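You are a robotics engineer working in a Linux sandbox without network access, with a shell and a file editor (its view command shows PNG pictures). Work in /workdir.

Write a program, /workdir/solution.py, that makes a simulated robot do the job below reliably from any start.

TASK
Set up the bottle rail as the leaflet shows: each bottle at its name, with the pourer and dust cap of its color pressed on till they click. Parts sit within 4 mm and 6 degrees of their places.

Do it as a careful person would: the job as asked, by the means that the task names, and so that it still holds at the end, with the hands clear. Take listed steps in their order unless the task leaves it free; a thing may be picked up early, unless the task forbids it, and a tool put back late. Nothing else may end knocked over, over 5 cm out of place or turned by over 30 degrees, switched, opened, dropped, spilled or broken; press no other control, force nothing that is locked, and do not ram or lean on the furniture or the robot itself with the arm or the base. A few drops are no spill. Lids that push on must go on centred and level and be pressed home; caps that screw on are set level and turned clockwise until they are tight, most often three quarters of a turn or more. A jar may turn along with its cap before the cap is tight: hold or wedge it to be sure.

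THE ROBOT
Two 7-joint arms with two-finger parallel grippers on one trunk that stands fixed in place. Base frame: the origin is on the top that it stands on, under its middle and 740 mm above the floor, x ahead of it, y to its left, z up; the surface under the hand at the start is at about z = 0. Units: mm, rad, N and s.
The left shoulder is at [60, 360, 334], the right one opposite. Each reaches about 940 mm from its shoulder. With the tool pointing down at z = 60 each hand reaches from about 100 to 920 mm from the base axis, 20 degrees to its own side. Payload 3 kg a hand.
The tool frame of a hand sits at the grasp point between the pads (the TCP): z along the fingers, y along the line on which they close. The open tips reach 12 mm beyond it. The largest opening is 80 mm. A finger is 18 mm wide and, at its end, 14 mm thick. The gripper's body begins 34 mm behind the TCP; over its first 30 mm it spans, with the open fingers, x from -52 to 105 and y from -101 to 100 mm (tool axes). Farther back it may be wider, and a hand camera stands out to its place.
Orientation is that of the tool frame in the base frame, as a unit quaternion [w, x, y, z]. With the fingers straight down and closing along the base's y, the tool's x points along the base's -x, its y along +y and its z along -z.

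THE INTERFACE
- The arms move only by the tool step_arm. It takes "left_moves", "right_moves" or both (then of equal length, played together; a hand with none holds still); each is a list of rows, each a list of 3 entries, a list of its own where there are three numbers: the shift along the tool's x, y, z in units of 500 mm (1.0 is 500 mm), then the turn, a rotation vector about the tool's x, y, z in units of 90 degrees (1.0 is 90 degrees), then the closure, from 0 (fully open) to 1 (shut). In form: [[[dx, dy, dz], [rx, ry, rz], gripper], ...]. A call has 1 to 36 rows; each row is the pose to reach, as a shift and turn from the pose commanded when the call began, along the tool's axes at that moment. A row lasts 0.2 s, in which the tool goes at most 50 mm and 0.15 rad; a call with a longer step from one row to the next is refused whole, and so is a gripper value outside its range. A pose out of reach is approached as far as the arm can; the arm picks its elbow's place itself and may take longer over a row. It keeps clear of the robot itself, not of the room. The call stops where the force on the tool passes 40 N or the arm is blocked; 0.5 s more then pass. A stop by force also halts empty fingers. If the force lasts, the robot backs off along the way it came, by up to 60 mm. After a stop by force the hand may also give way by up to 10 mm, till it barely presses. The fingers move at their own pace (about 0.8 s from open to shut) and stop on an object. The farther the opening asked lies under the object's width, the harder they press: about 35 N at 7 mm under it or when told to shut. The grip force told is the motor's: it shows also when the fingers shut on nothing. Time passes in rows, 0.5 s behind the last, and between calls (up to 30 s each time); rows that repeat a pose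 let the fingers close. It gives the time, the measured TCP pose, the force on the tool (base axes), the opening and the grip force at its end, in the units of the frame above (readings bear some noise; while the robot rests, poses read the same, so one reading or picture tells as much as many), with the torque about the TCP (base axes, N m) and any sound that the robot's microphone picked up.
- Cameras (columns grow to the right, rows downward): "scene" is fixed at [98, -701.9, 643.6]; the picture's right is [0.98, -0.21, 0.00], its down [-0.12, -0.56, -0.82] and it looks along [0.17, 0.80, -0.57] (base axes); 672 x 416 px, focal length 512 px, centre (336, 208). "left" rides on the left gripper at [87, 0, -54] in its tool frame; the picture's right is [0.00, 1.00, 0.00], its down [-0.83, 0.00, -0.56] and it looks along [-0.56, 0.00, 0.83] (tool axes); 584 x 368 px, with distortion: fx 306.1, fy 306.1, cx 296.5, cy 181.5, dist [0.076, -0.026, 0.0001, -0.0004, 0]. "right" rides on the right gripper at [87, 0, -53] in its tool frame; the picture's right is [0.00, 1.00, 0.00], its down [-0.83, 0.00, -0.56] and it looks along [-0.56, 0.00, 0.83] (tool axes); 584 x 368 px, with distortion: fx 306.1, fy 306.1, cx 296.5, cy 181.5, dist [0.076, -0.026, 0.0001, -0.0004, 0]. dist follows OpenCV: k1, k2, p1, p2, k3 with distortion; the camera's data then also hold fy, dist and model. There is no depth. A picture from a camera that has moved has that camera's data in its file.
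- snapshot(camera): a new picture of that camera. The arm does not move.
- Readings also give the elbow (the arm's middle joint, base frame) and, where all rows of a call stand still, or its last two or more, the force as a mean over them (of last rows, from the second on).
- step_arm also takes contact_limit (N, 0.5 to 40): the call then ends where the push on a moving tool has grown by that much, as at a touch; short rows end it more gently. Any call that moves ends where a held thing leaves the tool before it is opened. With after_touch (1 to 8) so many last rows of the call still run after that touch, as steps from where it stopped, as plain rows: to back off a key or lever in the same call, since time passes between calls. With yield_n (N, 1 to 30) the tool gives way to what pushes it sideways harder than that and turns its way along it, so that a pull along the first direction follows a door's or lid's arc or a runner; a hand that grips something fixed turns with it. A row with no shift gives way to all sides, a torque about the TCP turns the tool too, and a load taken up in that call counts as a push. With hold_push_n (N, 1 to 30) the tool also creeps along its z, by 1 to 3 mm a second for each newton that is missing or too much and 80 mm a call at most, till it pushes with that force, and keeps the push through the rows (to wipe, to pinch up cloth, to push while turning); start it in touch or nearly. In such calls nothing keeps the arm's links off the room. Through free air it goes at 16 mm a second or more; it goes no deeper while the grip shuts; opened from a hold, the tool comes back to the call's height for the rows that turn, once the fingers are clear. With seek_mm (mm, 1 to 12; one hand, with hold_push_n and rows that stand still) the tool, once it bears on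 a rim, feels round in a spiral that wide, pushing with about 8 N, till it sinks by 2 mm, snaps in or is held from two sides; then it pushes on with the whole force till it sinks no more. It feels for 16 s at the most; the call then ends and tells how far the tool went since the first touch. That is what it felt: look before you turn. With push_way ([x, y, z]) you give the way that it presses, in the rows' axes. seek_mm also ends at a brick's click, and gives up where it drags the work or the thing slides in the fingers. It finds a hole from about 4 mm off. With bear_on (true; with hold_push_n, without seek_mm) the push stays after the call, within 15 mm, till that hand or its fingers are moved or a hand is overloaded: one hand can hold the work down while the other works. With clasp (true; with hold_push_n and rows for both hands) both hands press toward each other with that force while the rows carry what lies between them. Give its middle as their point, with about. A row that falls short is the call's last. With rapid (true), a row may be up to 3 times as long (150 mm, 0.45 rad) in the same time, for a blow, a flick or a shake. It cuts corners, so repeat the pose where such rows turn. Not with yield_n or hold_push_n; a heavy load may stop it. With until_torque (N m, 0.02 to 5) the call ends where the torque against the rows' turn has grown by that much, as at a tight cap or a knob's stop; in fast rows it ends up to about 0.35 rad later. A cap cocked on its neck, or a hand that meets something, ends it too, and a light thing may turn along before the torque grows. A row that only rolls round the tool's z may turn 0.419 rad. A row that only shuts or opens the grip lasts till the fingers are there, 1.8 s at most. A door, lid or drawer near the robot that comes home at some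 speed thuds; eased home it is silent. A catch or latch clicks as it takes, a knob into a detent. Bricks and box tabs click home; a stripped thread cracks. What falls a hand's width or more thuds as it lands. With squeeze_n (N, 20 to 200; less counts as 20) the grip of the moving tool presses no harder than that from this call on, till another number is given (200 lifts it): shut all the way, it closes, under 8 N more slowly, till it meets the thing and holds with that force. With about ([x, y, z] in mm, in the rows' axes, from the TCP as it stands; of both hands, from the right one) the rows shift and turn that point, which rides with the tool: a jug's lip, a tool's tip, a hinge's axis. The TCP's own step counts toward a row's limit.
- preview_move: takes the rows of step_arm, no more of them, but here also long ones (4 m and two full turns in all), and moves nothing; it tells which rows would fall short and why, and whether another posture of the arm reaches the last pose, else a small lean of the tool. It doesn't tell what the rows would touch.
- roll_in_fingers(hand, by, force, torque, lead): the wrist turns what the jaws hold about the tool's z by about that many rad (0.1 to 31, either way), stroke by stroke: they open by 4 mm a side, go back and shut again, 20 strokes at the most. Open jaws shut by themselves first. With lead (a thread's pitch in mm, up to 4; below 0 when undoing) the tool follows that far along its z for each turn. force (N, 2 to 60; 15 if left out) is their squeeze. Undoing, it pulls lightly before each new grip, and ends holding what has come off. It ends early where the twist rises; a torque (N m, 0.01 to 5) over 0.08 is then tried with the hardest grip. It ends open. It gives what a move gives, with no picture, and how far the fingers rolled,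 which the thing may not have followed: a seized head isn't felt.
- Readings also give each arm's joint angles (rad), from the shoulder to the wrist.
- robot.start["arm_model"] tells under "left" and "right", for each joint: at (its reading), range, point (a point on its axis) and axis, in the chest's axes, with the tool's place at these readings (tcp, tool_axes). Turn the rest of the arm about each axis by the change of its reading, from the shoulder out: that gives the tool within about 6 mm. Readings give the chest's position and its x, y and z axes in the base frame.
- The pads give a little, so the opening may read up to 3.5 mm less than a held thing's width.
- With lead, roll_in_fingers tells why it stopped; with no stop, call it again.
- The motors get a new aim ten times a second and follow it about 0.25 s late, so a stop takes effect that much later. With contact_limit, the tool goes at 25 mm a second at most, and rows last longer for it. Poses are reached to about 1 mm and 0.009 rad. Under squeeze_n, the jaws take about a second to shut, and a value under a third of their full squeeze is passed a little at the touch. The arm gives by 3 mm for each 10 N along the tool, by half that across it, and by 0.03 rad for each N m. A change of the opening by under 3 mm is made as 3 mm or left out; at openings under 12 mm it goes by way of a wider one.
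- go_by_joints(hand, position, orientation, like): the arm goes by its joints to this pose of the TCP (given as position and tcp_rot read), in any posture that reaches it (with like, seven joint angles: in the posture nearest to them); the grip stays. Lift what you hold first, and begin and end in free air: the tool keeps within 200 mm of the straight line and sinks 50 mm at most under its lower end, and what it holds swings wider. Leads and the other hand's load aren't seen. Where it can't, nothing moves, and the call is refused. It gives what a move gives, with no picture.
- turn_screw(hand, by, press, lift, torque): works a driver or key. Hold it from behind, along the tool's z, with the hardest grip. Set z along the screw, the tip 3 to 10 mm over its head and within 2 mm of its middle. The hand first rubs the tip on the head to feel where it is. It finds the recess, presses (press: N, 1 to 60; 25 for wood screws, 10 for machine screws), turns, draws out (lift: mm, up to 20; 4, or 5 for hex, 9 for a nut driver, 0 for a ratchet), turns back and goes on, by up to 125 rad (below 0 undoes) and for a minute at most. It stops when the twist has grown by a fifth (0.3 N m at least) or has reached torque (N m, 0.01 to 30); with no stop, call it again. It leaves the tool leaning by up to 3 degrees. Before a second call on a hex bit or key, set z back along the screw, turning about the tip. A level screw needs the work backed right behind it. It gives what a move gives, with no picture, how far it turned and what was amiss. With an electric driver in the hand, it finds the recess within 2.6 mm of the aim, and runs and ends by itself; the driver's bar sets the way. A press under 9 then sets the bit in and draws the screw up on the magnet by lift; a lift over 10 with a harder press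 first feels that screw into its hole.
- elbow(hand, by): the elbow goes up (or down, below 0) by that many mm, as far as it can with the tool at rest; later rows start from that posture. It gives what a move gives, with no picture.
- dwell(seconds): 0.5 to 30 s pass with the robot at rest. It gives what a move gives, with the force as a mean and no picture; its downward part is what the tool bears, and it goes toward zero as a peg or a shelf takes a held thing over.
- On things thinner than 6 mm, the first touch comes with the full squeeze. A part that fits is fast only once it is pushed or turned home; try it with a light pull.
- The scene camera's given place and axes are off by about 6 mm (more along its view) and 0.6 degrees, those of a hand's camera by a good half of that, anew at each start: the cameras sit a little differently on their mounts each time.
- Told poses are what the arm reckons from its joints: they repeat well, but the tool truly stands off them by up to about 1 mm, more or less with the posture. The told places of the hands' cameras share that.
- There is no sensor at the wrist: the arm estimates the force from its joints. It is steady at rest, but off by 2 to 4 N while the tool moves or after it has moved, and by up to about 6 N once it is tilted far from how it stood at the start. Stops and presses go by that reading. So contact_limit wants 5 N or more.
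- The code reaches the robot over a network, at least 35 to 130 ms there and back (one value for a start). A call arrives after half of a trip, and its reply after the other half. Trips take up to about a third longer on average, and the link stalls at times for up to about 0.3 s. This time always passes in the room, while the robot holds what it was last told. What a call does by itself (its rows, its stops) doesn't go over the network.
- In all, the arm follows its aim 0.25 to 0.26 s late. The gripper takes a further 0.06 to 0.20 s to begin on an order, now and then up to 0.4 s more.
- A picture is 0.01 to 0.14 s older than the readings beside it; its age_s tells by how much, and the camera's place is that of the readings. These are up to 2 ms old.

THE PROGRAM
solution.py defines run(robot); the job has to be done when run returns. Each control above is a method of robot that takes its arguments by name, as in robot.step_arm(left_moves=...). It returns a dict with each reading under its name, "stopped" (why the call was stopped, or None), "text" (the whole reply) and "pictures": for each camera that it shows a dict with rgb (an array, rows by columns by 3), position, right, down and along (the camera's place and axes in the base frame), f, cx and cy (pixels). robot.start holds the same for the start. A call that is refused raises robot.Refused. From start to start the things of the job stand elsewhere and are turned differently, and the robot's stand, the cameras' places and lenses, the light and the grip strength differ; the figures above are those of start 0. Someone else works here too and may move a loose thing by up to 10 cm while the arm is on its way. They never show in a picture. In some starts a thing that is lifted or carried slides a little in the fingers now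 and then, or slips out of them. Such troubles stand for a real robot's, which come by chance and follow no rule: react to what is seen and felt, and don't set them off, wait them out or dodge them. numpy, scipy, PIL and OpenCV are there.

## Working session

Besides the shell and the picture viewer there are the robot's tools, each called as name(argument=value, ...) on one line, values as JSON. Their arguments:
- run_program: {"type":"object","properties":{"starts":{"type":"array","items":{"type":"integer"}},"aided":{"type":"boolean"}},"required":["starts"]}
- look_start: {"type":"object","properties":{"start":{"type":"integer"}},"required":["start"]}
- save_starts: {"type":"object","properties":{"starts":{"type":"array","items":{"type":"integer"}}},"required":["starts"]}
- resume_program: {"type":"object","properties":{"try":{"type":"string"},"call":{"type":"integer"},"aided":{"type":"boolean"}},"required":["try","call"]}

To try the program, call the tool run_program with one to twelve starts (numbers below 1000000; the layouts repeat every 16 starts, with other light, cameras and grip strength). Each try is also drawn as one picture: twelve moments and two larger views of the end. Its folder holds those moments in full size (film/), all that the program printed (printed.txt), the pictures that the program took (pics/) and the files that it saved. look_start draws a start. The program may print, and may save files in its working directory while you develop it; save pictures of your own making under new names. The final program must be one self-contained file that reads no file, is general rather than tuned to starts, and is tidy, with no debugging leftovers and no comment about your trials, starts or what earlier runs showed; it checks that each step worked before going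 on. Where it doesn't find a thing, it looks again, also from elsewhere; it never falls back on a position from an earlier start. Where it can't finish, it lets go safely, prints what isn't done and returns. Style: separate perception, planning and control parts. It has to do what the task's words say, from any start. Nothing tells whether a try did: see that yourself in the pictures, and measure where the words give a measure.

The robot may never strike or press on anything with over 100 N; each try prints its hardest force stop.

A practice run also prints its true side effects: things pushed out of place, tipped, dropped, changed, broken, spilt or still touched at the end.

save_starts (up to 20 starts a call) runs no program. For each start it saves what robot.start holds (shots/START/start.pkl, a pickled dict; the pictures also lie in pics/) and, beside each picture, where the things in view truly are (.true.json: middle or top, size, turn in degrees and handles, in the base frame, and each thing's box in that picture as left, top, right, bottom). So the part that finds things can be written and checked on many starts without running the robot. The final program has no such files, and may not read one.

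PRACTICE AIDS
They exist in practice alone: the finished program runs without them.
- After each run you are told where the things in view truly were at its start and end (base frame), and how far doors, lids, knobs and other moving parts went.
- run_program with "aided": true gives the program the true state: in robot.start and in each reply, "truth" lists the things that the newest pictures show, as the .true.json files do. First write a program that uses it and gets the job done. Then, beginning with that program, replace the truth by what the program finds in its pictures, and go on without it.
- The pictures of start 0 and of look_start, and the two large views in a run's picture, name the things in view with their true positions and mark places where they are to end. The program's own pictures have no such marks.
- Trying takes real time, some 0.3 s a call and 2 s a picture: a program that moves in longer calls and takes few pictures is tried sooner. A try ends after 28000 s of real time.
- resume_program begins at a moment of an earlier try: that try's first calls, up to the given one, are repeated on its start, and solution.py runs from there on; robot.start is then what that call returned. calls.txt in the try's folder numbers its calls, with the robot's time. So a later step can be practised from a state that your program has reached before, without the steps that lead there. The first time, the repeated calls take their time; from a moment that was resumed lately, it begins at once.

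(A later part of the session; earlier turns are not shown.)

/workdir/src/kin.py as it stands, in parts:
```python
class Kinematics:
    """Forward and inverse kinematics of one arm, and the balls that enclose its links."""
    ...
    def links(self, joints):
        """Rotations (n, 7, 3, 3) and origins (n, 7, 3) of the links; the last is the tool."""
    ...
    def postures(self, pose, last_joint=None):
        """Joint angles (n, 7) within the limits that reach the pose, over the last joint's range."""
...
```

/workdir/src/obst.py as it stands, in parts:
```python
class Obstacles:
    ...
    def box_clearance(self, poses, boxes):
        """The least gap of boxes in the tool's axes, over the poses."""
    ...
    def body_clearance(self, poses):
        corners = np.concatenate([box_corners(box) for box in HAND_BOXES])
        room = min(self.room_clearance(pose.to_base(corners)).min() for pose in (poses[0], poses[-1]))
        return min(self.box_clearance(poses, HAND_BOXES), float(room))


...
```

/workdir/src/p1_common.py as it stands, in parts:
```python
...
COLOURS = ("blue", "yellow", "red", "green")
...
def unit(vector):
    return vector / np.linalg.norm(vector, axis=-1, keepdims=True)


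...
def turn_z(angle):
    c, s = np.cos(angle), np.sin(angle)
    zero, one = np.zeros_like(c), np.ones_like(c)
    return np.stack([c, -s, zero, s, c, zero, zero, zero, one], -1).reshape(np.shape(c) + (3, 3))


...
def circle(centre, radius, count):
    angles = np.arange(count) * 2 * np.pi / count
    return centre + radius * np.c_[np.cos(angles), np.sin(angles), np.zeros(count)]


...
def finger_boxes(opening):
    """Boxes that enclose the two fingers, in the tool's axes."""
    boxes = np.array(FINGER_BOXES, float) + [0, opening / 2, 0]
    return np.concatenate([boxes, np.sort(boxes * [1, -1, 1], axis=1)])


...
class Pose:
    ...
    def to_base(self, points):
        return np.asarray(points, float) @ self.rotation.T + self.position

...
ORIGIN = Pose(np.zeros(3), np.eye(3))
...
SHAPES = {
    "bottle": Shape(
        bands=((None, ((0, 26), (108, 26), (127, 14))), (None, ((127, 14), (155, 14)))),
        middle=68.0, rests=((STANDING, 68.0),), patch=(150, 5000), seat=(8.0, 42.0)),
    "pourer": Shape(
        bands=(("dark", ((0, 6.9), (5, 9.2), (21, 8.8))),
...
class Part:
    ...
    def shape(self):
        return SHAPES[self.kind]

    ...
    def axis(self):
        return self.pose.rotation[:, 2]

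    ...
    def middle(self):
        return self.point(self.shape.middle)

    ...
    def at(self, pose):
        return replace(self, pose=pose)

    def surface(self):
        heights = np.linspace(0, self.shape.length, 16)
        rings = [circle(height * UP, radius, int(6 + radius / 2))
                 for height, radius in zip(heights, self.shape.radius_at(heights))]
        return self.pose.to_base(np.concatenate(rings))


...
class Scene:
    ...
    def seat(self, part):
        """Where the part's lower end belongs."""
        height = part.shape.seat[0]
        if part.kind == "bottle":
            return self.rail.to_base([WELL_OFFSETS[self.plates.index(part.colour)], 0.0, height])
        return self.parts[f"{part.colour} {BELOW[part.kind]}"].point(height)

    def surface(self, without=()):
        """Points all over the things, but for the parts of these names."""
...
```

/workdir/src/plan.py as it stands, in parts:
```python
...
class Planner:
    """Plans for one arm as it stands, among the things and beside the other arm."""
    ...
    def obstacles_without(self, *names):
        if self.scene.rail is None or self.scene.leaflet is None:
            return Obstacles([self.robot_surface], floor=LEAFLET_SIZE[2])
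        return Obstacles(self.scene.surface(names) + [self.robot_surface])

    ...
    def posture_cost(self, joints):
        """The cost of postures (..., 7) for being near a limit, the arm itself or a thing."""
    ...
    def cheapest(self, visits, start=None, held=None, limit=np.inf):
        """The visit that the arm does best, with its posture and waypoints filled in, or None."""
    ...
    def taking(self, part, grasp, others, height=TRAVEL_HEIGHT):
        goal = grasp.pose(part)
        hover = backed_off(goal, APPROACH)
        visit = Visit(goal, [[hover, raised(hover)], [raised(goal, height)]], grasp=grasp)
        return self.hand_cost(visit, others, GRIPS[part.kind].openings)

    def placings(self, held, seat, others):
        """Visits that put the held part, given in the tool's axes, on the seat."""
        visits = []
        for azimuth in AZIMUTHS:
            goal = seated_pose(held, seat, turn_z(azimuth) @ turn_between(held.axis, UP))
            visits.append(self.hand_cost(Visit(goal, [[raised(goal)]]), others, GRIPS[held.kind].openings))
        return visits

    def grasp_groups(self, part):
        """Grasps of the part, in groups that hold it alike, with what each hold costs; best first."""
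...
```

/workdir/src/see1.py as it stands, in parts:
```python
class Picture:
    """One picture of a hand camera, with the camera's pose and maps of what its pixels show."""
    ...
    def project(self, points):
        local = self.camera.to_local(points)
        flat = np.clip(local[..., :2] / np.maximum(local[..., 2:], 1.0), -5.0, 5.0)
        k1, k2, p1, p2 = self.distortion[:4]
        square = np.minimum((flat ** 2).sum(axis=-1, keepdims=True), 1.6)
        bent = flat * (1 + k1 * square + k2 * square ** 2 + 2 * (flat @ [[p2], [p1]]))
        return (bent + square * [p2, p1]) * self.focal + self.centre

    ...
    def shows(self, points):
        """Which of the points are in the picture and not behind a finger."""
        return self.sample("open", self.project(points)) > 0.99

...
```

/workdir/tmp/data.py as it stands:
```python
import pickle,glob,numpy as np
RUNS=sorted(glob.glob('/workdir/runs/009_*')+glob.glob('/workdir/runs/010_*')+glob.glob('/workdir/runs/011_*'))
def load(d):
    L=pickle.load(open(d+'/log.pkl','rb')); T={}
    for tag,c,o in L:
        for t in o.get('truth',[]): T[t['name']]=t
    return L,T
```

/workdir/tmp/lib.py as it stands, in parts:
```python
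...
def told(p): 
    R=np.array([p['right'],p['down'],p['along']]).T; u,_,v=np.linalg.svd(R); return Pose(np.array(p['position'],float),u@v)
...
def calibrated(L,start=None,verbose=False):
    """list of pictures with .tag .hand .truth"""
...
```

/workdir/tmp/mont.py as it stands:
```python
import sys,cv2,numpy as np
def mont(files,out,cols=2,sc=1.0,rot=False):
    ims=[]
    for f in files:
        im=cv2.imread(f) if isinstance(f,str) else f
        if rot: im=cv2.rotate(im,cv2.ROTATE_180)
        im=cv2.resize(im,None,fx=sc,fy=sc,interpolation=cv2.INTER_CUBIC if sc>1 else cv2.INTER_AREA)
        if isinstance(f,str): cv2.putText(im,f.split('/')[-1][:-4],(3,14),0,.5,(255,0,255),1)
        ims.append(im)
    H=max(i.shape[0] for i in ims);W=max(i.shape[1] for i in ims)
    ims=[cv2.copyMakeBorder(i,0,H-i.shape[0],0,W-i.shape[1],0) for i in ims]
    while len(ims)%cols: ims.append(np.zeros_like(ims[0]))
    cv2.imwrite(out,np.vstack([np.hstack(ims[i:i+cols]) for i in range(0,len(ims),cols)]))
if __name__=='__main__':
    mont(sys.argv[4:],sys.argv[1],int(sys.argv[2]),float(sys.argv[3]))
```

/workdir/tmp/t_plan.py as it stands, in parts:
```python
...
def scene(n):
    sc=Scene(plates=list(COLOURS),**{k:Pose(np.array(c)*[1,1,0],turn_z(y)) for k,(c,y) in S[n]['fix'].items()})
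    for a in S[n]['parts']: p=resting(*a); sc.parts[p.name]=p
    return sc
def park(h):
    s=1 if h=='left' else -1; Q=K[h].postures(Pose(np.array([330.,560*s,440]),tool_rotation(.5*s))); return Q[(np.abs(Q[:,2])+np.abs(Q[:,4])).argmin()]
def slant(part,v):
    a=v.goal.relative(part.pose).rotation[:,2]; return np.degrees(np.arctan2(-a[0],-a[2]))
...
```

View /workdir/tmp/m.png

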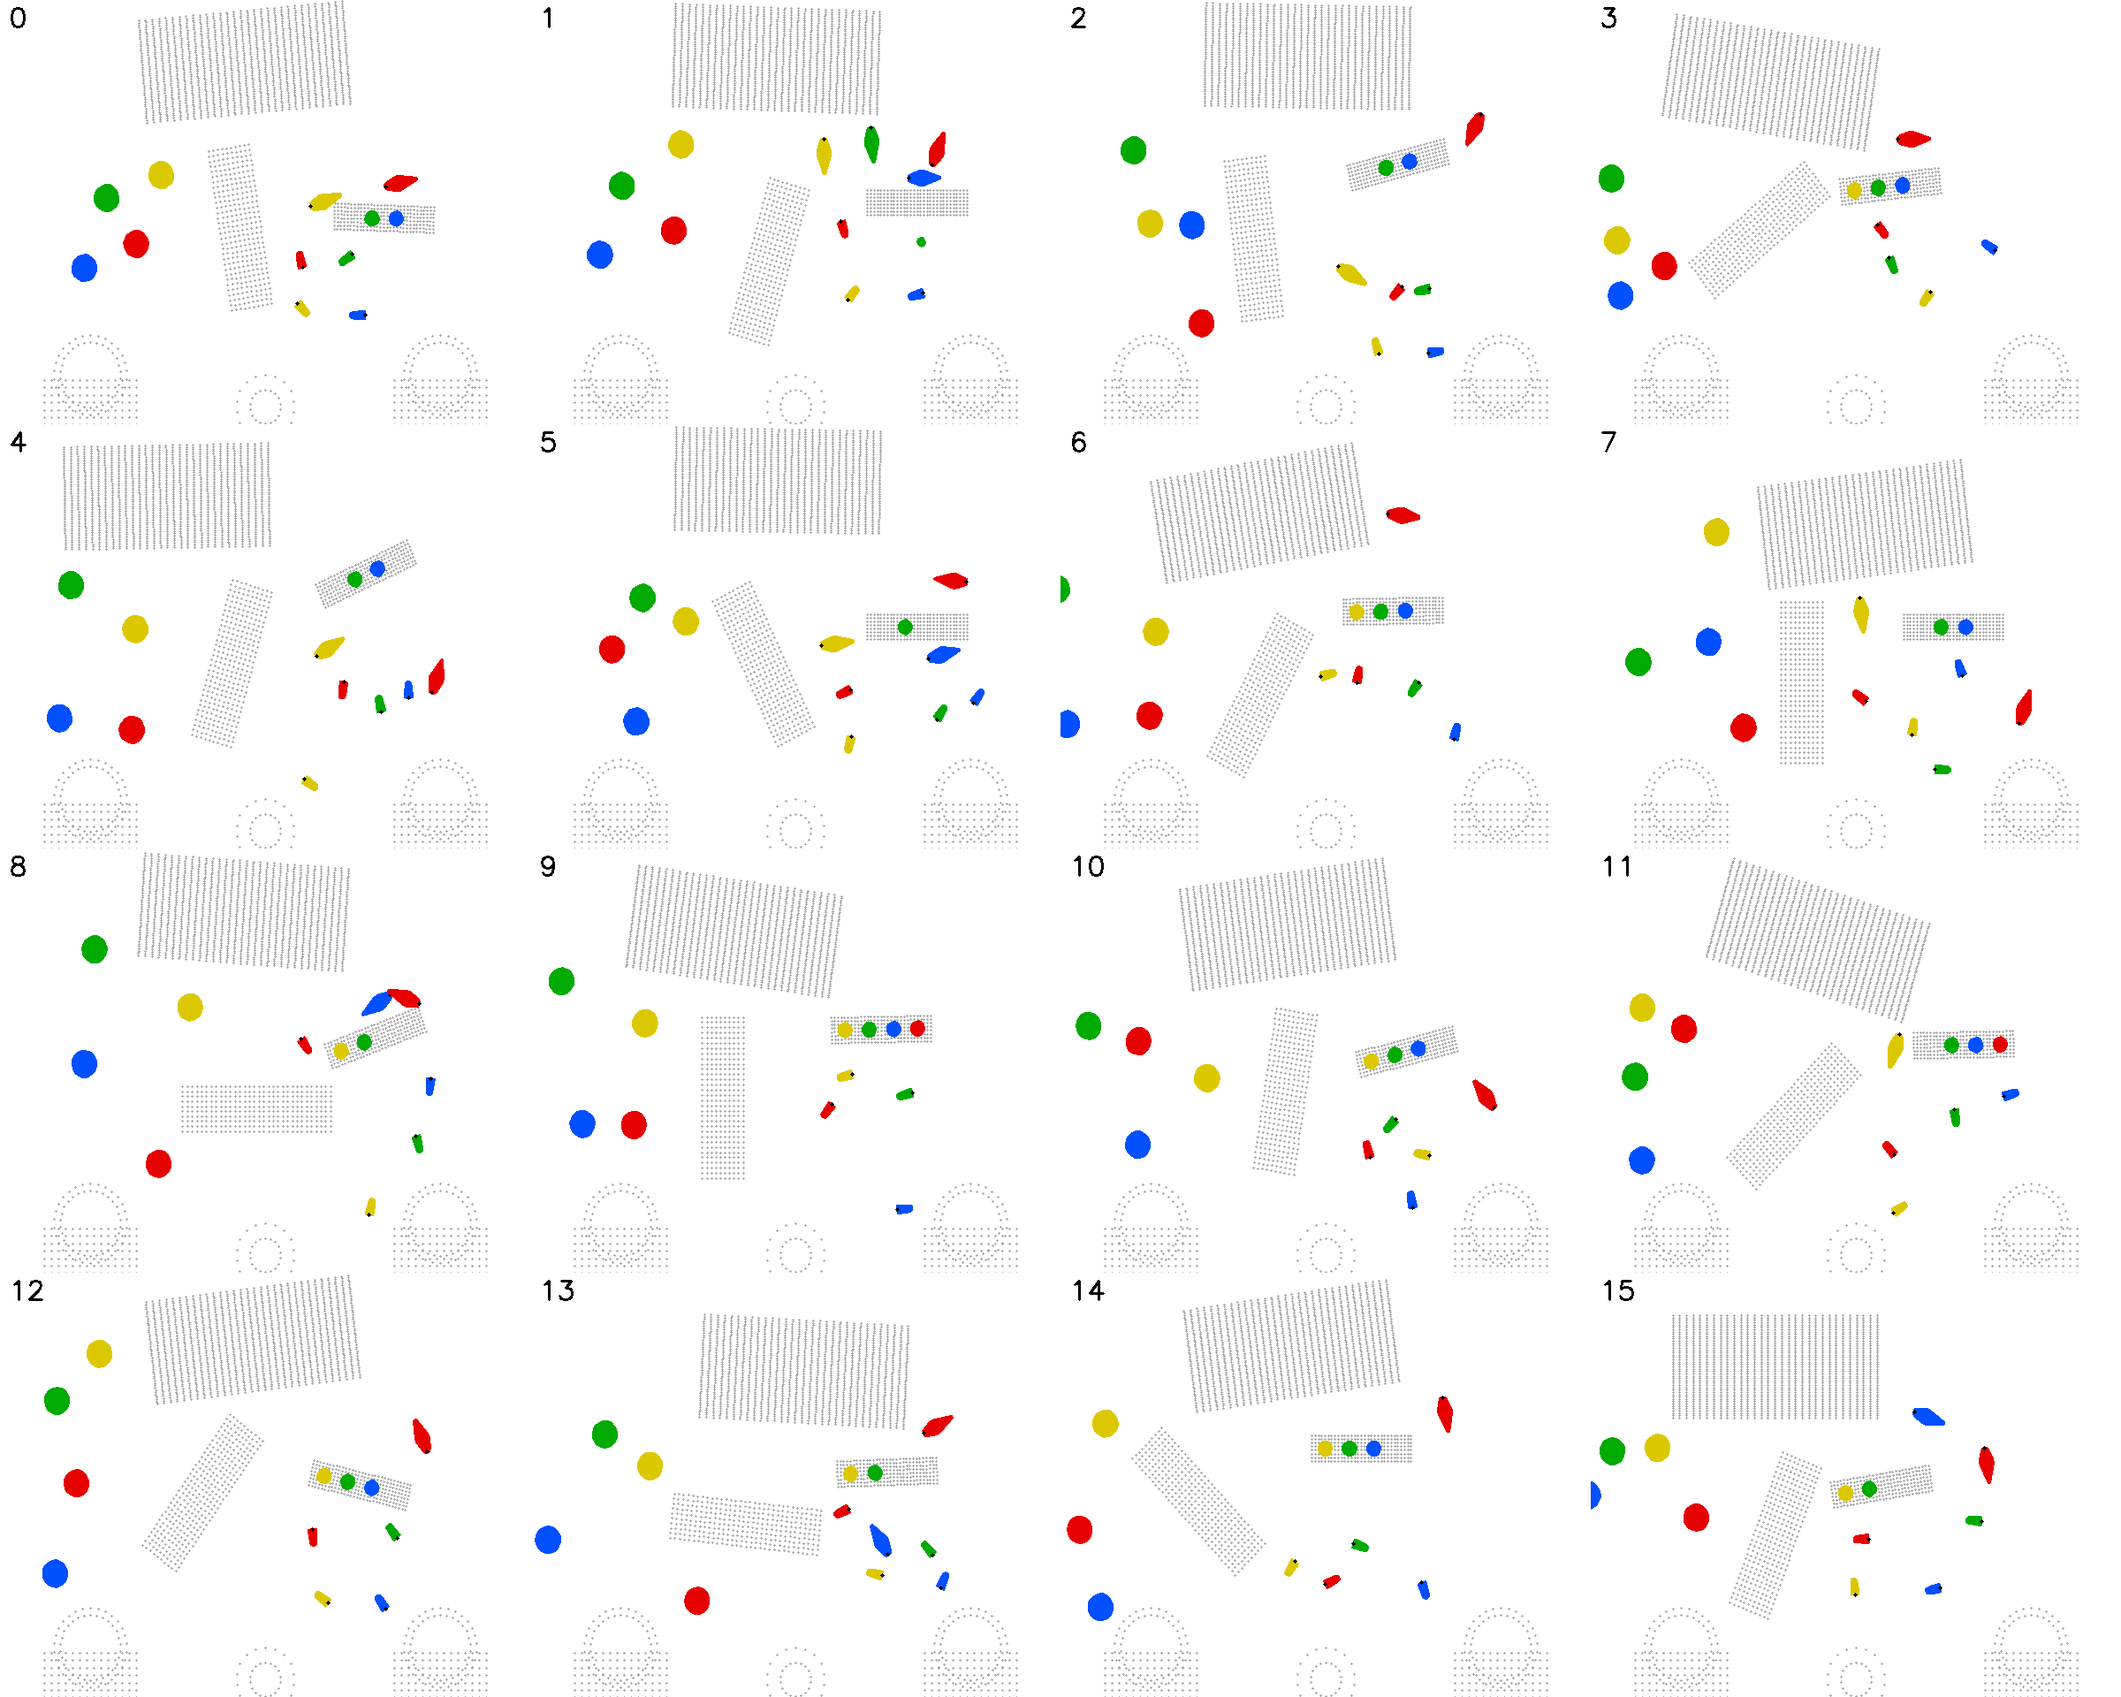

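```bash
cd /workdir/tmp; export OMP_NUM_THREADS=1 OPENBLAS_NUM_THREADS=1; cat > t_diag.py <<'E'
from t_plan import *
def staged(n,kind):
    sc=scene(n)
    for k in SHAPES:
        if k==kind: break
        for c in COLOURS:
            p=sc.parts[c+' '+k]; sc.parts[p.name]=p.at(Pose(sc.seat(p),np.eye(3)))
    return sc
def diag(n,c,kind):
    sc=staged(n,kind); p=sc.parts[c+' '+kind]; print('==',n,p.name,p.middle.round(),p.axis.round(2),'seat',sc.seat(p).round())
    for h in ('right','left'):
        o='left' if h=='right' else 'right'
        P=Planner(K[h],park(h),sc,np.r_[stand,K[o].surface(park(o))]); others=P.obstacles_without(p.name); A=Planner(K[h],park(h),sc,P.robot_surface); A.obstacles=others
        for cost,held,gr in P.grasp_groups(p)[:9]:
            V=[P.taking(p,g,others) for g in gr]; v=V[0]; t=P.cheapest(V); Q=K[h].postures(v.goal)
            W=A.placings(held,sc.seat(p),others); nw=sum(np.isfinite(w.cost) for w in W); pc=min([w.cost+A.posture_cost(K[h].postures(w.goal)).min(initial=99) for w in W if len(K[h].postures(w.goal))],default=99)
            pl=t and A.cheapest(W,t.posture,held)
            print(h[0],'az%3.0f l%3.0f s%4.0f c%.1f'%(np.degrees(gr[0].azimuth),np.degrees(gr[0].lean),slant(p,v),cost),'| body %.0f fing %.0f ik %d pc %.1f take %s'%(others.body_clearance([v.goal]),others.box_clearance([v.goal],finger_boxes(GRIPS[kind].openings[-1])),len(Q),P.posture_cost(Q).min() if len(Q) else 99,t and '%.1f'%t.cost),'| nplace %d pc %.1f place %s'%(nw,pc,pl and '%.1f'%pl.cost))
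if __name__=='__main__':
    for a in sys.argv[1:]:
        n,c,k=a.split(','); diag(int(n),c,k)
E
python3 t_diag.py 0,yellow,pourer 0,red,cap 1,blue,cap 8,yellow,cap 8,green,cap 14,blue,cap
```

```text
== 0 yellow pourer [ 387. -118.   17.] [ 0.33 -0.88  0.34] seat [301.  46. 142.]
r az  0 l-60 s  10 c0.3 | body -19 fing -6 ik 51 pc inf take None | nplace 36 pc 0.0 place None
r az  0 l-45 s  25 c0.3 | body -9 fing -4 ik 78 pc inf take None | nplace 36 pc 0.0 place None
r az  0 l-30 s  40 c0.4 | body 6 fing -3 ik 76 pc 0.9 take None | nplace 26 pc 0.0 place None
r az180 l 45 s -25 c0.5 | body -34 fing -4 ik 76 pc inf take None | nplace 36 pc 0.0 place None
r az  0 l-15 s  55 c0.5 | body 14 fing -1 ik 48 pc 0.3 take None | nplace 22 pc 0.0 place None
r az  0 l  0 s  70 c0.7 | body 23 fing -0 ik 54 pc 0.0 take None | nplace 6 pc 0.0 place None
r az180 l 30 s -40 c1.0 | body -9 fing -3 ik 73 pc 0.9 take None | nplace 25 pc 0.0 place None
r az  0 l 15 s  85 c1.2 | body 10 fing 1 ik 33 pc 0.3 take None | nplace 6 pc 0.3 place None
r az180 l 15 s -55 c1.5 | body 14 fing -1 ik 53 pc 0.3 take None | nplace 24 pc 0.0 place None
l az  0 l-60 s  10 c0.3 | body -19 fing -6 ik 0 pc 99.0 take None | nplace 36 pc 0.0 place None
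l az  0 l-45 s  25 c0.3 | body -9 fing -4 ik 23 pc inf take None | nplace 36 pc 0.0 place None
l az  0 l-30 s  40 c0.4 | body 6 fing -3 ik 26 pc 0.9 take None | nplace 26 pc 0.0 place None
l az180 l 45 s -25 c0.5 | body -34 fing -4 ik 18 pc inf take None | nplace 36 pc 0.0 place None
l az  0 l-15 s  55 c0.5 | body 14 fing -1 ik 27 pc 0.3 take None | nplace 22 pc 0.0 place None
l az  0 l  0 s  70 c0.7 | body 23 fing -0 ik 34 pc 0.0 take None | nplace 6 pc 0.0 place None
l az180 l 30 s -40 c1.0 | body -9 fing -3 ik 16 pc 0.9 take None | nplace 25 pc 0.0 place None
l az  0 l 15 s  85 c1.2 | body 10 fing 1 ik 50 pc 0.2 take None | nplace 6 pc 0.3 place None
l az180 l 15 s -55 c1.5 | body 14 fing -1 ik 17 pc 0.3 take None | nplace 24 pc 0.0 place None
== 0 red cap [278. -72.   8.] [ 0.97  0.24 -0.07] seat [375.  58. 184.]
r az  0 l-60 s  34 c0.5 | body -19 fing 29 ik 34 pc inf take None | nplace 34 pc 0.0 place None
r az  0 l-50 s  44 c0.6 | body -19 fing 29 ik 36 pc inf take None | nplace 21 pc 0.0 place None
r az  0 l-40 s  54 c0.7 | body -20 fing 29 ik 36 pc inf take None | nplace 10 pc 0.0 place None
r az  0 l-30 s  64 c0.8 | body -19 fing 30 ik 36 pc inf take None | nplace 10 pc 0.0 place None
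r az  0 l-15 s  79 c1.0 | body -10 fing 31 ik 33 pc inf take None | nplace 10 pc 0.0 place None
r az  0 l  0 s  94 c1.3 | body -8 fing 31 ik 74 pc inf take None | nplace 10 pc 0.7 place None
r az  0 l 15 s 109 c1.9 | body -14 fing 31 ik 130 pc inf take None | nplace 0 pc inf place None
r az180 l 30 s -64 c2.0 | body -19 fing 30 ik 36 pc inf take None | nplace 10 pc 0.0 place None
r az  0 l 30 s 124 c2.5 | body -14 fing 32 ik 93 pc inf take None | nplace 0 pc inf place None
l az  0 l-60 s  34 c0.5 | body -19 fing 29 ik 27 pc inf take None | nplace 34 pc 0.0 place None
l az  0 l-50 s  44 c0.6 | body -19 fing 29 ik 30 pc inf take None | nplace 21 pc 0.0 place None
l az  0 l-40 s  54 c0.7 | body -20 fing 29 ik 29 pc inf take None | nplace 10 pc 0.0 place None
l az  0 l-30 s  64 c0.8 | body -19 fing 30 ik 31 pc inf take None | nplace 10 pc 0.0 place None
l az  0 l-15 s  79 c1.0 | body -10 fing 31 ik 35 pc inf take None | nplace 10 pc 0.0 place None
l az  0 l  0 s  94 c1.3 | body -8 fing 31 ik 31 pc inf take None | nplace 10 pc 0.7 place None
l az  0 l 15 s 109 c1.9 | body -14 fing 31 ik 39 pc inf take None | nplace 0 pc inf place None
l az180 l 30 s -64 c2.0 | body -19 fing 30 ik 30 pc inf take None | nplace 10 pc 0.0 place None
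l az  0 l 30 s 124 c2.5 | body -14 fing 32 ik 32 pc inf take None | nplace 0 pc inf place None
== 1 blue cap [ 211. -247.    8.] [-0.24  0.97 -0.07] seat [381.  24. 184.]
r az  0 l-60 s  34 c0.5 | body -12 fing 40 ik 41 pc 0.8 take None | nplace 34 pc 0.0 place None
r az  0 l-50 s  44 c0.6 | body -2 fing 40 ik 39 pc 0.5 take None | nplace 28 pc 0.0 place None
r az  0 l-40 s  54 c0.7 | body 9 fing 40 ik 45 pc 0.6 take None | nplace 24 pc 0.0 place None
r az  0 l-30 s  64 c0.8 | body 20 fing 40 ik 51 pc 1.0 take None | nplace 24 pc 0.0 place None
r az  0 l-15 s  79 c1.0 | body 23 fing 40 ik 62 pc 0.2 take None | nplace 24 pc 0.0 place None
r az  0 l  0 s  94 c1.3 | body 17 fing 40 ik 47 pc 0.7 take None | nplace 23 pc 0.7 place None
r az  0 l 15 s 109 c1.9 | body 9 fing 40 ik 49 pc 1.1 take None | nplace 0 pc inf place None
r az180 l 30 s -64 c2.0 | body -11 fing 40 ik 55 pc 0.9 take None | nplace 24 pc 0.0 place None
r az  0 l 30 s 124 c2.5 | body -11 fing 40 ik 60 pc 1.1 take None | nplace 0 pc inf place None
l az  0 l-60 s  34 c0.5 | body -12 fing 40 ik 0 pc 99.0 take None | nplace 34 pc 0.0 place None
l az  0 l-50 s  44 c0.6 | body -2 fing 40 ik 48 pc inf take None | nplace 28 pc 0.0 place None
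l az  0 l-40 s  54 c0.7 | body 9 fing 40 ik 80 pc 0.4 take None | nplace 24 pc 0.0 place None
l az  0 l-30 s  64 c0.8 | body 20 fing 40 ik 105 pc 0.0 take None | nplace 24 pc 0.0 place None
l az  0 l-15 s  79 c1.0 | body 23 fing 40 ik 22 pc 0.0 take None | nplace 24 pc 0.0 place None
l az  0 l  0 s  94 c1.3 | body 17 fing 40 ik 24 pc 0.3 take None | nplace 23 pc 0.7 place None
l az  0 l 15 s 109 c1.9 | body 9 fing 40 ik 24 pc 0.6 take None | nplace 0 pc inf place None
l az180 l 30 s -64 c2.0 | body -11 fing 40 ik 112 pc 0.3 take None | nplace 24 pc 0.0 place None
l az  0 l 30 s 124 c2.5 | body -11 fing 40 ik 21 pc 0.9 take None | nplace 0 pc inf place None
== 8 yellow cap [  92. -217.    8.] [ 0.97 -0.22 -0.07] seat [276.  55. 184.]
r az  0 l-60 s  34 c0.5 | body -13 fing 34 ik 44 pc 1.2 take None | nplace 35 pc 0.0 place None
r az  0 l-50 s  44 c0.6 | body -13 fing 33 ik 37 pc inf take None | nplace 22 pc 0.0 place None
r az  0 l-40 s  54 c0.7 | body -18 fing 33 ik 29 pc 1.1 take None | nplace 10 pc 0.0 place None
r az  0 l-30 s  64 c0.8 | body -15 fing 33 ik 30 pc 1.2 take None | nplace 10 pc 0.0 place None
r az  0 l-15 s  79 c1.0 | body -16 fing 33 ik 44 pc inf take None | nplace 10 pc 0.0 place None
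r az  0 l  0 s  94 c1.3 | body -18 fing 29 ik 32 pc inf take None | nplace 10 pc 1.0 place None
r az  0 l 15 s 109 c1.9 | body -16 fing 23 ik 55 pc inf take None | nplace 0 pc inf place None
r az180 l 30 s -64 c2.0 | body -15 fing 33 ik 29 pc 1.2 take None | nplace 10 pc 0.0 place None
r az  0 l 30 s 124 c2.5 | body -21 fing 19 ik 54 pc inf take None | nplace 0 pc inf place None
l az  0 l-60 s  34 c0.5 | body -13 fing 34 ik 24 pc 0.6 take None | nplace 35 pc 0.0 place None
l az  0 l-50 s  44 c0.6 | body -13 fing 33 ik 31 pc 0.4 take None | nplace 22 pc 0.0 place None
l az  0 l-40 s  54 c0.7 | body -18 fing 33 ik 31 pc 0.6 take None | nplace 10 pc 0.0 place None
l az  0 l-30 s  64 c0.8 | body -15 fing 33 ik 30 pc 1.0 take None | nplace 10 pc 0.0 place None
l az  0 l-15 s  79 c1.0 | body -16 fing 33 ik 35 pc inf take None | nplace 10 pc 0.0 place None
l az  0 l  0 s  94 c1.3 | body -18 fing 29 ik 36 pc inf take None | nplace 10 pc 1.0 place None
l az  0 l 15 s 109 c1.9 | body -16 fing 23 ik 30 pc inf take None | nplace 0 pc inf place None
l az180 l 30 s -64 c2.0 | body -15 fing 33 ik 33 pc 1.0 take None | nplace 10 pc 0.0 place None
l az  0 l 30 s 124 c2.5 | body -21 fing 19 ik 32 pc inf take None | nplace 0 pc inf place None
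== 8 green cap [ 210. -314.    8.] [-0.96 -0.26 -0.07] seat [276. -93. 184.]
r az  0 l-60 s  34 c0.5 | body -18 fing 40 ik 25 pc inf take None | nplace 35 pc 0.0 place None
r az  0 l-50 s  44 c0.6 | body -16 fing 40 ik 23 pc inf take None | nplace 29 pc 0.0 place None
r az  0 l-40 s  54 c0.7 | body -3 fing 40 ik 1 pc inf take None | nplace 23 pc 0.0 place None
r az  0 l-30 s  64 c0.8 | body -0 fing 40 ik 0 pc 99.0 take None | nplace 23 pc 0.0 place None
r az  0 l-15 s  79 c1.0 | body 10 fing 40 ik 0 pc 99.0 take None | nplace 23 pc 0.0 place None
r az  0 l  0 s  94 c1.3 | body 25 fing 40 ik 36 pc 1.3 take None | nplace 23 pc 0.7 place None
r az  0 l 15 s 109 c1.9 | body 20 fing 40 ik 49 pc 0.2 take None | nplace 0 pc inf place None
r az180 l 30 s -64 c2.0 | body -11 fing 40 ik 0 pc 99.0 take None | nplace 23 pc 0.0 place None
r az  0 l 30 s 124 c2.5 | body -11 fing 40 ik 27 pc 1.1 take None | nplace 0 pc inf place None
l az  0 l-60 s  34 c0.5 | body -18 fing 40 ik 17 pc inf take None | nplace 35 pc 0.0 place None
l az  0 l-50 s  44 c0.6 | body -16 fing 40 ik 20 pc inf take None | nplace 29 pc 0.0 place None
l az  0 l-40 s  54 c0.7 | body -3 fing 40 ik 24 pc inf take None | nplace 23 pc 0.0 place None
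l az  0 l-30 s  64 c0.8 | body -0 fing 40 ik 27 pc inf take None | nplace 23 pc 0.0 place None
l az  0 l-15 s  79 c1.0 | body 10 fing 40 ik 28 pc inf take None | nplace 23 pc 0.0 place None
l az  0 l  0 s  94 c1.3 | body 25 fing 40 ik 27 pc 0.6 take None | nplace 23 pc 0.7 place None
l az  0 l 15 s 109 c1.9 | body 20 fing 40 ik 28 pc 0.0 take 1.9 | nplace 0 pc inf place None
l az180 l 30 s -64 c2.0 | body -11 fing 40 ik 18 pc inf take None | nplace 23 pc 0.0 place None
l az  0 l 30 s 124 c2.5 | body -11 fing 40 ik 27 pc 0.1 take None | nplace 0 pc inf place None
== 14 blue cap [ 168. -202.    8.] [-0.94 -0.32 -0.07] seat [416. 339. 184.]
r az  0 l-60 s  34 c0.5 | body -12 fing 40 ik 32 pc inf take None | nplace 34 pc 0.0 place None
r az  0 l-50 s  44 c0.6 | body -5 fing 40 ik 38 pc inf take None | nplace 28 pc 0.1 place None
r az  0 l-40 s  54 c0.7 | body 9 fing 40 ik 43 pc inf take None | nplace 24 pc 0.4 place None
r az  0 l-30 s  64 c0.8 | body 20 fing 40 ik 30 pc inf take None | nplace 24 pc 0.6 place None
r az  0 l-15 s  79 c1.0 | body 37 fing 40 ik 29 pc 2.0 take None | nplace 24 pc 1.0 place None
r az  0 l  0 s  94 c1.3 | body 40 fing 40 ik 36 pc 0.4 take None | nplace 23 pc 1.7 place None
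r az  0 l 15 s 109 c1.9 | body 20 fing 40 ik 58 pc 0.2 take None | nplace 0 pc inf place None
r az180 l 30 s -64 c2.0 | body -11 fing 40 ik 34 pc inf take None | nplace 24 pc 0.6 place None
r az  0 l 30 s 124 c2.5 | body -11 fing 40 ik 42 pc 0.6 take None | nplace 0 pc inf place None
l az  0 l-60 s  34 c0.5 | body -12 fing 40 ik 28 pc inf take None | nplace 34 pc 0.0 place None
l az  0 l-50 s  44 c0.6 | body -5 fing 40 ik 30 pc inf take None | nplace 28 pc 0.0 place None
l az  0 l-40 s  54 c0.7 | body 9 fing 40 ik 34 pc inf take None | nplace 24 pc 0.0 place None
l az  0 l-30 s  64 c0.8 | body 20 fing 40 ik 33 pc inf take None | nplace 24 pc 0.0 place None
l az  0 l-15 s  79 c1.0 | body 37 fing 40 ik 37 pc inf take None | nplace 24 pc 0.0 place None
l az  0 l  0 s  94 c1.3 | body 40 fing 40 ik 35 pc 0.3 take None | nplace 23 pc 0.7 place None
l az  0 l 15 s 109 c1.9 | body 20 fing 40 ik 34 pc 0.0 take 0.8 | nplace 0 pc inf place None
l az180 l 30 s -64 c2.0 | body -11 fing 40 ik 20 pc inf take None | nplace 24 pc 0.0 place None
l az  0 l 30 s 124 c2.5 | body -11 fing 40 ik 35 pc 0.0 take None | nplace 0 pc inf place None
```

```bash
cd /workdir/tmp; cat > leaf.py <<'E'
from lib import *
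best=None
for d in RUNS:
    L,T=load(d); t=T['leaflet']; lp=Pose(np.array(t['centre'])*[1,1,0],turn_z(np.radians(t['yaw'])))
    for p in calibrated(L):
        c=lp.to_base(np.array([[-200,-90,10],[200,-90,10],[200,-5,255],[-200,-5,255]]))
        if p.shows(c).all():
            a=cv2.contourArea(p.project(c).astype(np.float32))
            if best is None or a>best[0]: best=(a,p,lp,d)
a,p,lp,d=best; print(a,d)
ey=unit(lp.rotation@np.array([0,96.5,265]))
X,Y=np.meshgrid(np.arange(-215,215,.35),np.arange(290,-5,-.35)); uv=p.project(lp.to_base([0,-96.5,0])+X[...,None]*lp.rotation[:,0]+Y[...,None]*ey).astype(np.float32)
cv2.imwrite('m.png',cv2.remap(np.clip(p.rgb,0,255).astype(np.uint8)[...,::-1],uv[...,0],uv[...,1],cv2.INTER_CUBIC))
L,T=load(RUNS[0]); print({k:v for k,v in T.items() if 'light' in k or 'rail' in k})
E
python3 leaf.py; ls ../runs/003_start0/pics | head -50
cat > ../solution.py <<'E'
import numpy as np
from scipy.spatial.transform import Rotation as Rot
def run(robot):
    o=robot.start
    print(o['right_joint angles'])
    R=Rot.from_euler('z',70,degrees=True)*Rot.from_euler('y',180-60,degrees=True)
    q=R.as_quat()
    o=robot.go_by_joints(hand='right',position=[300,-100,330],orientation=[float(q[3]),float(q[0]),float(q[1]),float(q[2])])
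    print(o['text'])
E
```

```text
40312.32572430279 /workdir/runs/011_start51
{'bottle rail': {'name': 'bottle rail', 'centre': [316.0, 69.0, 25.0], 'size': [304.0, 84.0, 50.0], 'yaw': 164.0, 'tilt': 0, 'foot_top_z': [0.0, 50.0]}, 'small light rum bottle': {'name': 'small light rum bottle', 'centre': [213.0, 424.0, 78.0], 'size': [52.0, 52.0, 155.0], 'yaw': 83.0, 'tilt': 0, 'foot_top_z': [0.0, 155.0]}}
000_left.json
000_left.png
000_right.json
000_right.png
000_scene.json
000_scene.png
003_left.json
003_left.png
005_left.json
005_left.png
008_left.json
008_left.png
013_left.json
013_left.png
015_left.json
015_left.png
019_left.json
019_left.png
021_left.json
021_left.png
028_right.json
028_right.png
030_right.json
030_right.png
034_right.json
034_right.png
036_right.json
036_right.png
045_right.json
045_right.png
049_right.json
049_right.png
054_right.json
054_right.png
056_right.json
056_right.png
058_right.json
058_right.png
061_right.json
061_right.png
063_right.json
063_right.png
```

View /workdir/tmp/m.png

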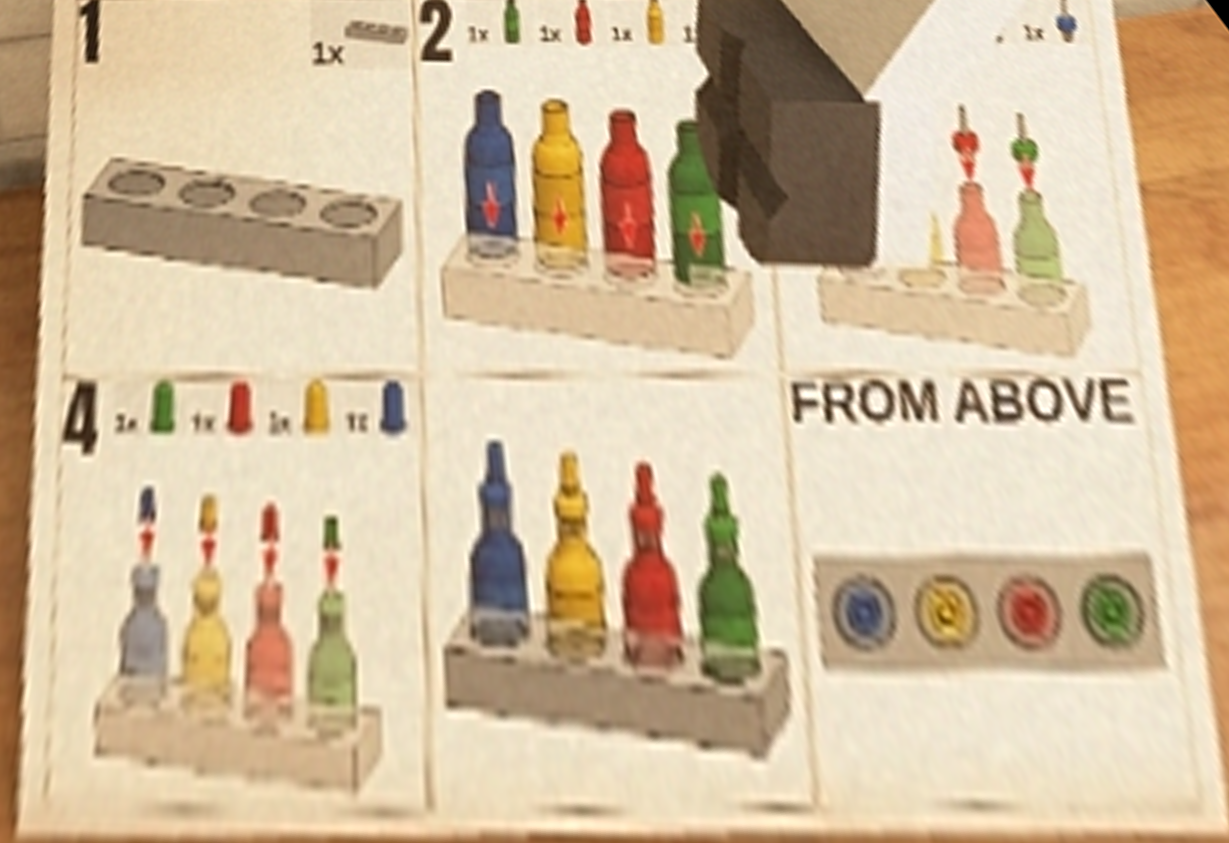

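run_program(starts=[0], aided=true)

```text
start 0: the program ran to its end; ended at 4 s after 1 calls; force stops 0; side effects: none; picture: runs/012_start0/film.png
truly, at the start (base frame, mm): bottle rail middle [338.0, 52.0, 25.0], turned 9.0 degrees; small light rum bottle middle [262.0, 373.0, 78.0], turned -64.0 degrees; small gold rum bottle middle [437.0, 215.0, 78.0], turned 160.0 degrees; small dark rum bottle middle [307.0, 266.0, 78.0], turned 65.0 degrees; small lime juice bottle middle [394.0, 327.0, 78.0], turned 7.0 degrees; blue pourer middle [355.0, -269.0, 42.0], turned -92.0 degrees; blue dust cap middle [173.0, -189.0, 8.0], turned 90.0 degrees; yellow pourer middle [389.0, -124.0, 19.0], turned 55.0 degrees; yellow dust cap middle [184.0, -77.0, 8.0], turned -135.0 degrees; red pourer middle [423.0, -279.0, 19.0], turned 128.0 degrees; red dust cap middle [278.0, -72.0, 8.0], turned 14.0 degrees; green pourer middle [356.0, -219.0, 42.0], turned -92.0 degrees; green dust cap middle [279.0, -166.0, 8.0], turned 125.0 degrees; leaflet middle [650.0, 43.0, 133.0], turned -85.0 degrees; drying block middle [356.0, -244.0, 14.0], turned -92.0 degrees
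truly, at the end (base frame, mm): bottle rail middle [338.0, 52.0, 25.0], turned 9.0 degrees; small light rum bottle middle [262.0, 373.0, 78.0], turned -64.0 degrees; small gold rum bottle middle [437.0, 215.0, 78.0], turned 160.0 degrees; small dark rum bottle middle [307.0, 266.0, 78.0], turned 65.0 degrees; small lime juice bottle middle [394.0, 327.0, 78.0], turned 7.0 degrees; leaflet middle [650.0, 43.0, 133.0], turned -85.0 degrees
[0.115, -0.271, 0.082, 2.499, 0.031, 0.913, 0.176]
time_s: 4.3
left_position: [497.4, 144.3, 316.7]
left_tcp_rot: [0.0, -0.001, 1.0, -0.001]
left_contact_force: [0.1, 0.0, 0.0]
left_wrist_torque: [0.01, 0.01, 0.0]
left_gripper_width: 80.1
left_grasp_force: 0.0
left_joint angles: [0.065, -0.173, 0.38, 2.295, 0.077, 1.007, 0.4]
left_elbow: [79.0, 328.0, 659.1]
right_position: [299.9, -99.9, 329.5]
right_tcp_rot: [0.409, -0.498, 0.709, 0.287]
right_contact_force: [-2.5, 1.8, 1.8]
right_wrist_torque: [-0.01, -0.12, 0.04]
right_gripper_width: 80.1
right_grasp_force: 0.0
right_joint angles: [1.375, -0.853, -0.995, 2.793, -2.588, -0.159, 1.696]
right_elbow: [87.0, -578.0, 575.9]
chest position: [-0.1, -0.1, 334.1]
chest axes: [[1.0, 0.0, 0.0], [0.0, 1.0, 0.0], [0.0, 0.0, 1.0]]
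```

```bash
cd /workdir/tmp; ls ../runs/012_start0 ../runs/012_start0/film; cat ../runs/012_start0/calls.txt; cat > gj.py <<'E'
from t_plan import *
import glob,json
q0=np.array([0.115, -0.271, 0.082, 2.499, 0.031, 0.913, 0.176]);q1=np.array([1.375, -0.853, -0.995, 2.793, -2.588, -0.159, 1.696])
o=pickle.load(open('../shots/0/start.pkl','rb')); p=o['pictures']['scene']; pic=Picture(p,told(p),ORIGIN,80)
k=Kinematics(o['arm_model']['right'],np.array(o['chest position']))
Q=q0+np.linspace(0,1,40)[:,None]*(q1-q0); R,O=k.links(Q); print(O[::4,6].round())
ims=[]
for f in sorted(glob.glob('../runs/012_start0/film/*'))[:12]:
    im=cv2.imread(f); s=im.shape[1]/672
    for j,c in ((6,(255,0,255)),(4,(0,255,0))):
        for u in pic.project(O[:,j])*s: cv2.circle(im,tuple(u.astype(int).tolist()),2,c,-1)
    ims.append(im)
mont(ims,'m.png',4,.75)
E
python3 gj.py
```

```text
../runs/012_start0:
calls.txt
film
film.png
pics
printed.txt
solution.py

../runs/012_start0/film:
00_0s.png
01_0s.png
02_0s.png
03_0s.png
04_0s.png
05_0s.png
06_4s.png
07_4s.png
08_4s.png
09_4s.png
10_4s.png
11_4s.png
1 4.3 s go_by_joints
[[ 489. -274.  284.]
 [ 506. -283.  310.]
 [ 520. -278.  338.]
 [ 527. -260.  365.]
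 [ 523. -234.  385.]
 [ 508. -201.  398.]
 [ 481. -167.  401.]
 [ 442. -137.  393.]
 [ 395. -114.  377.]
 [ 341. -101.  352.]]
```

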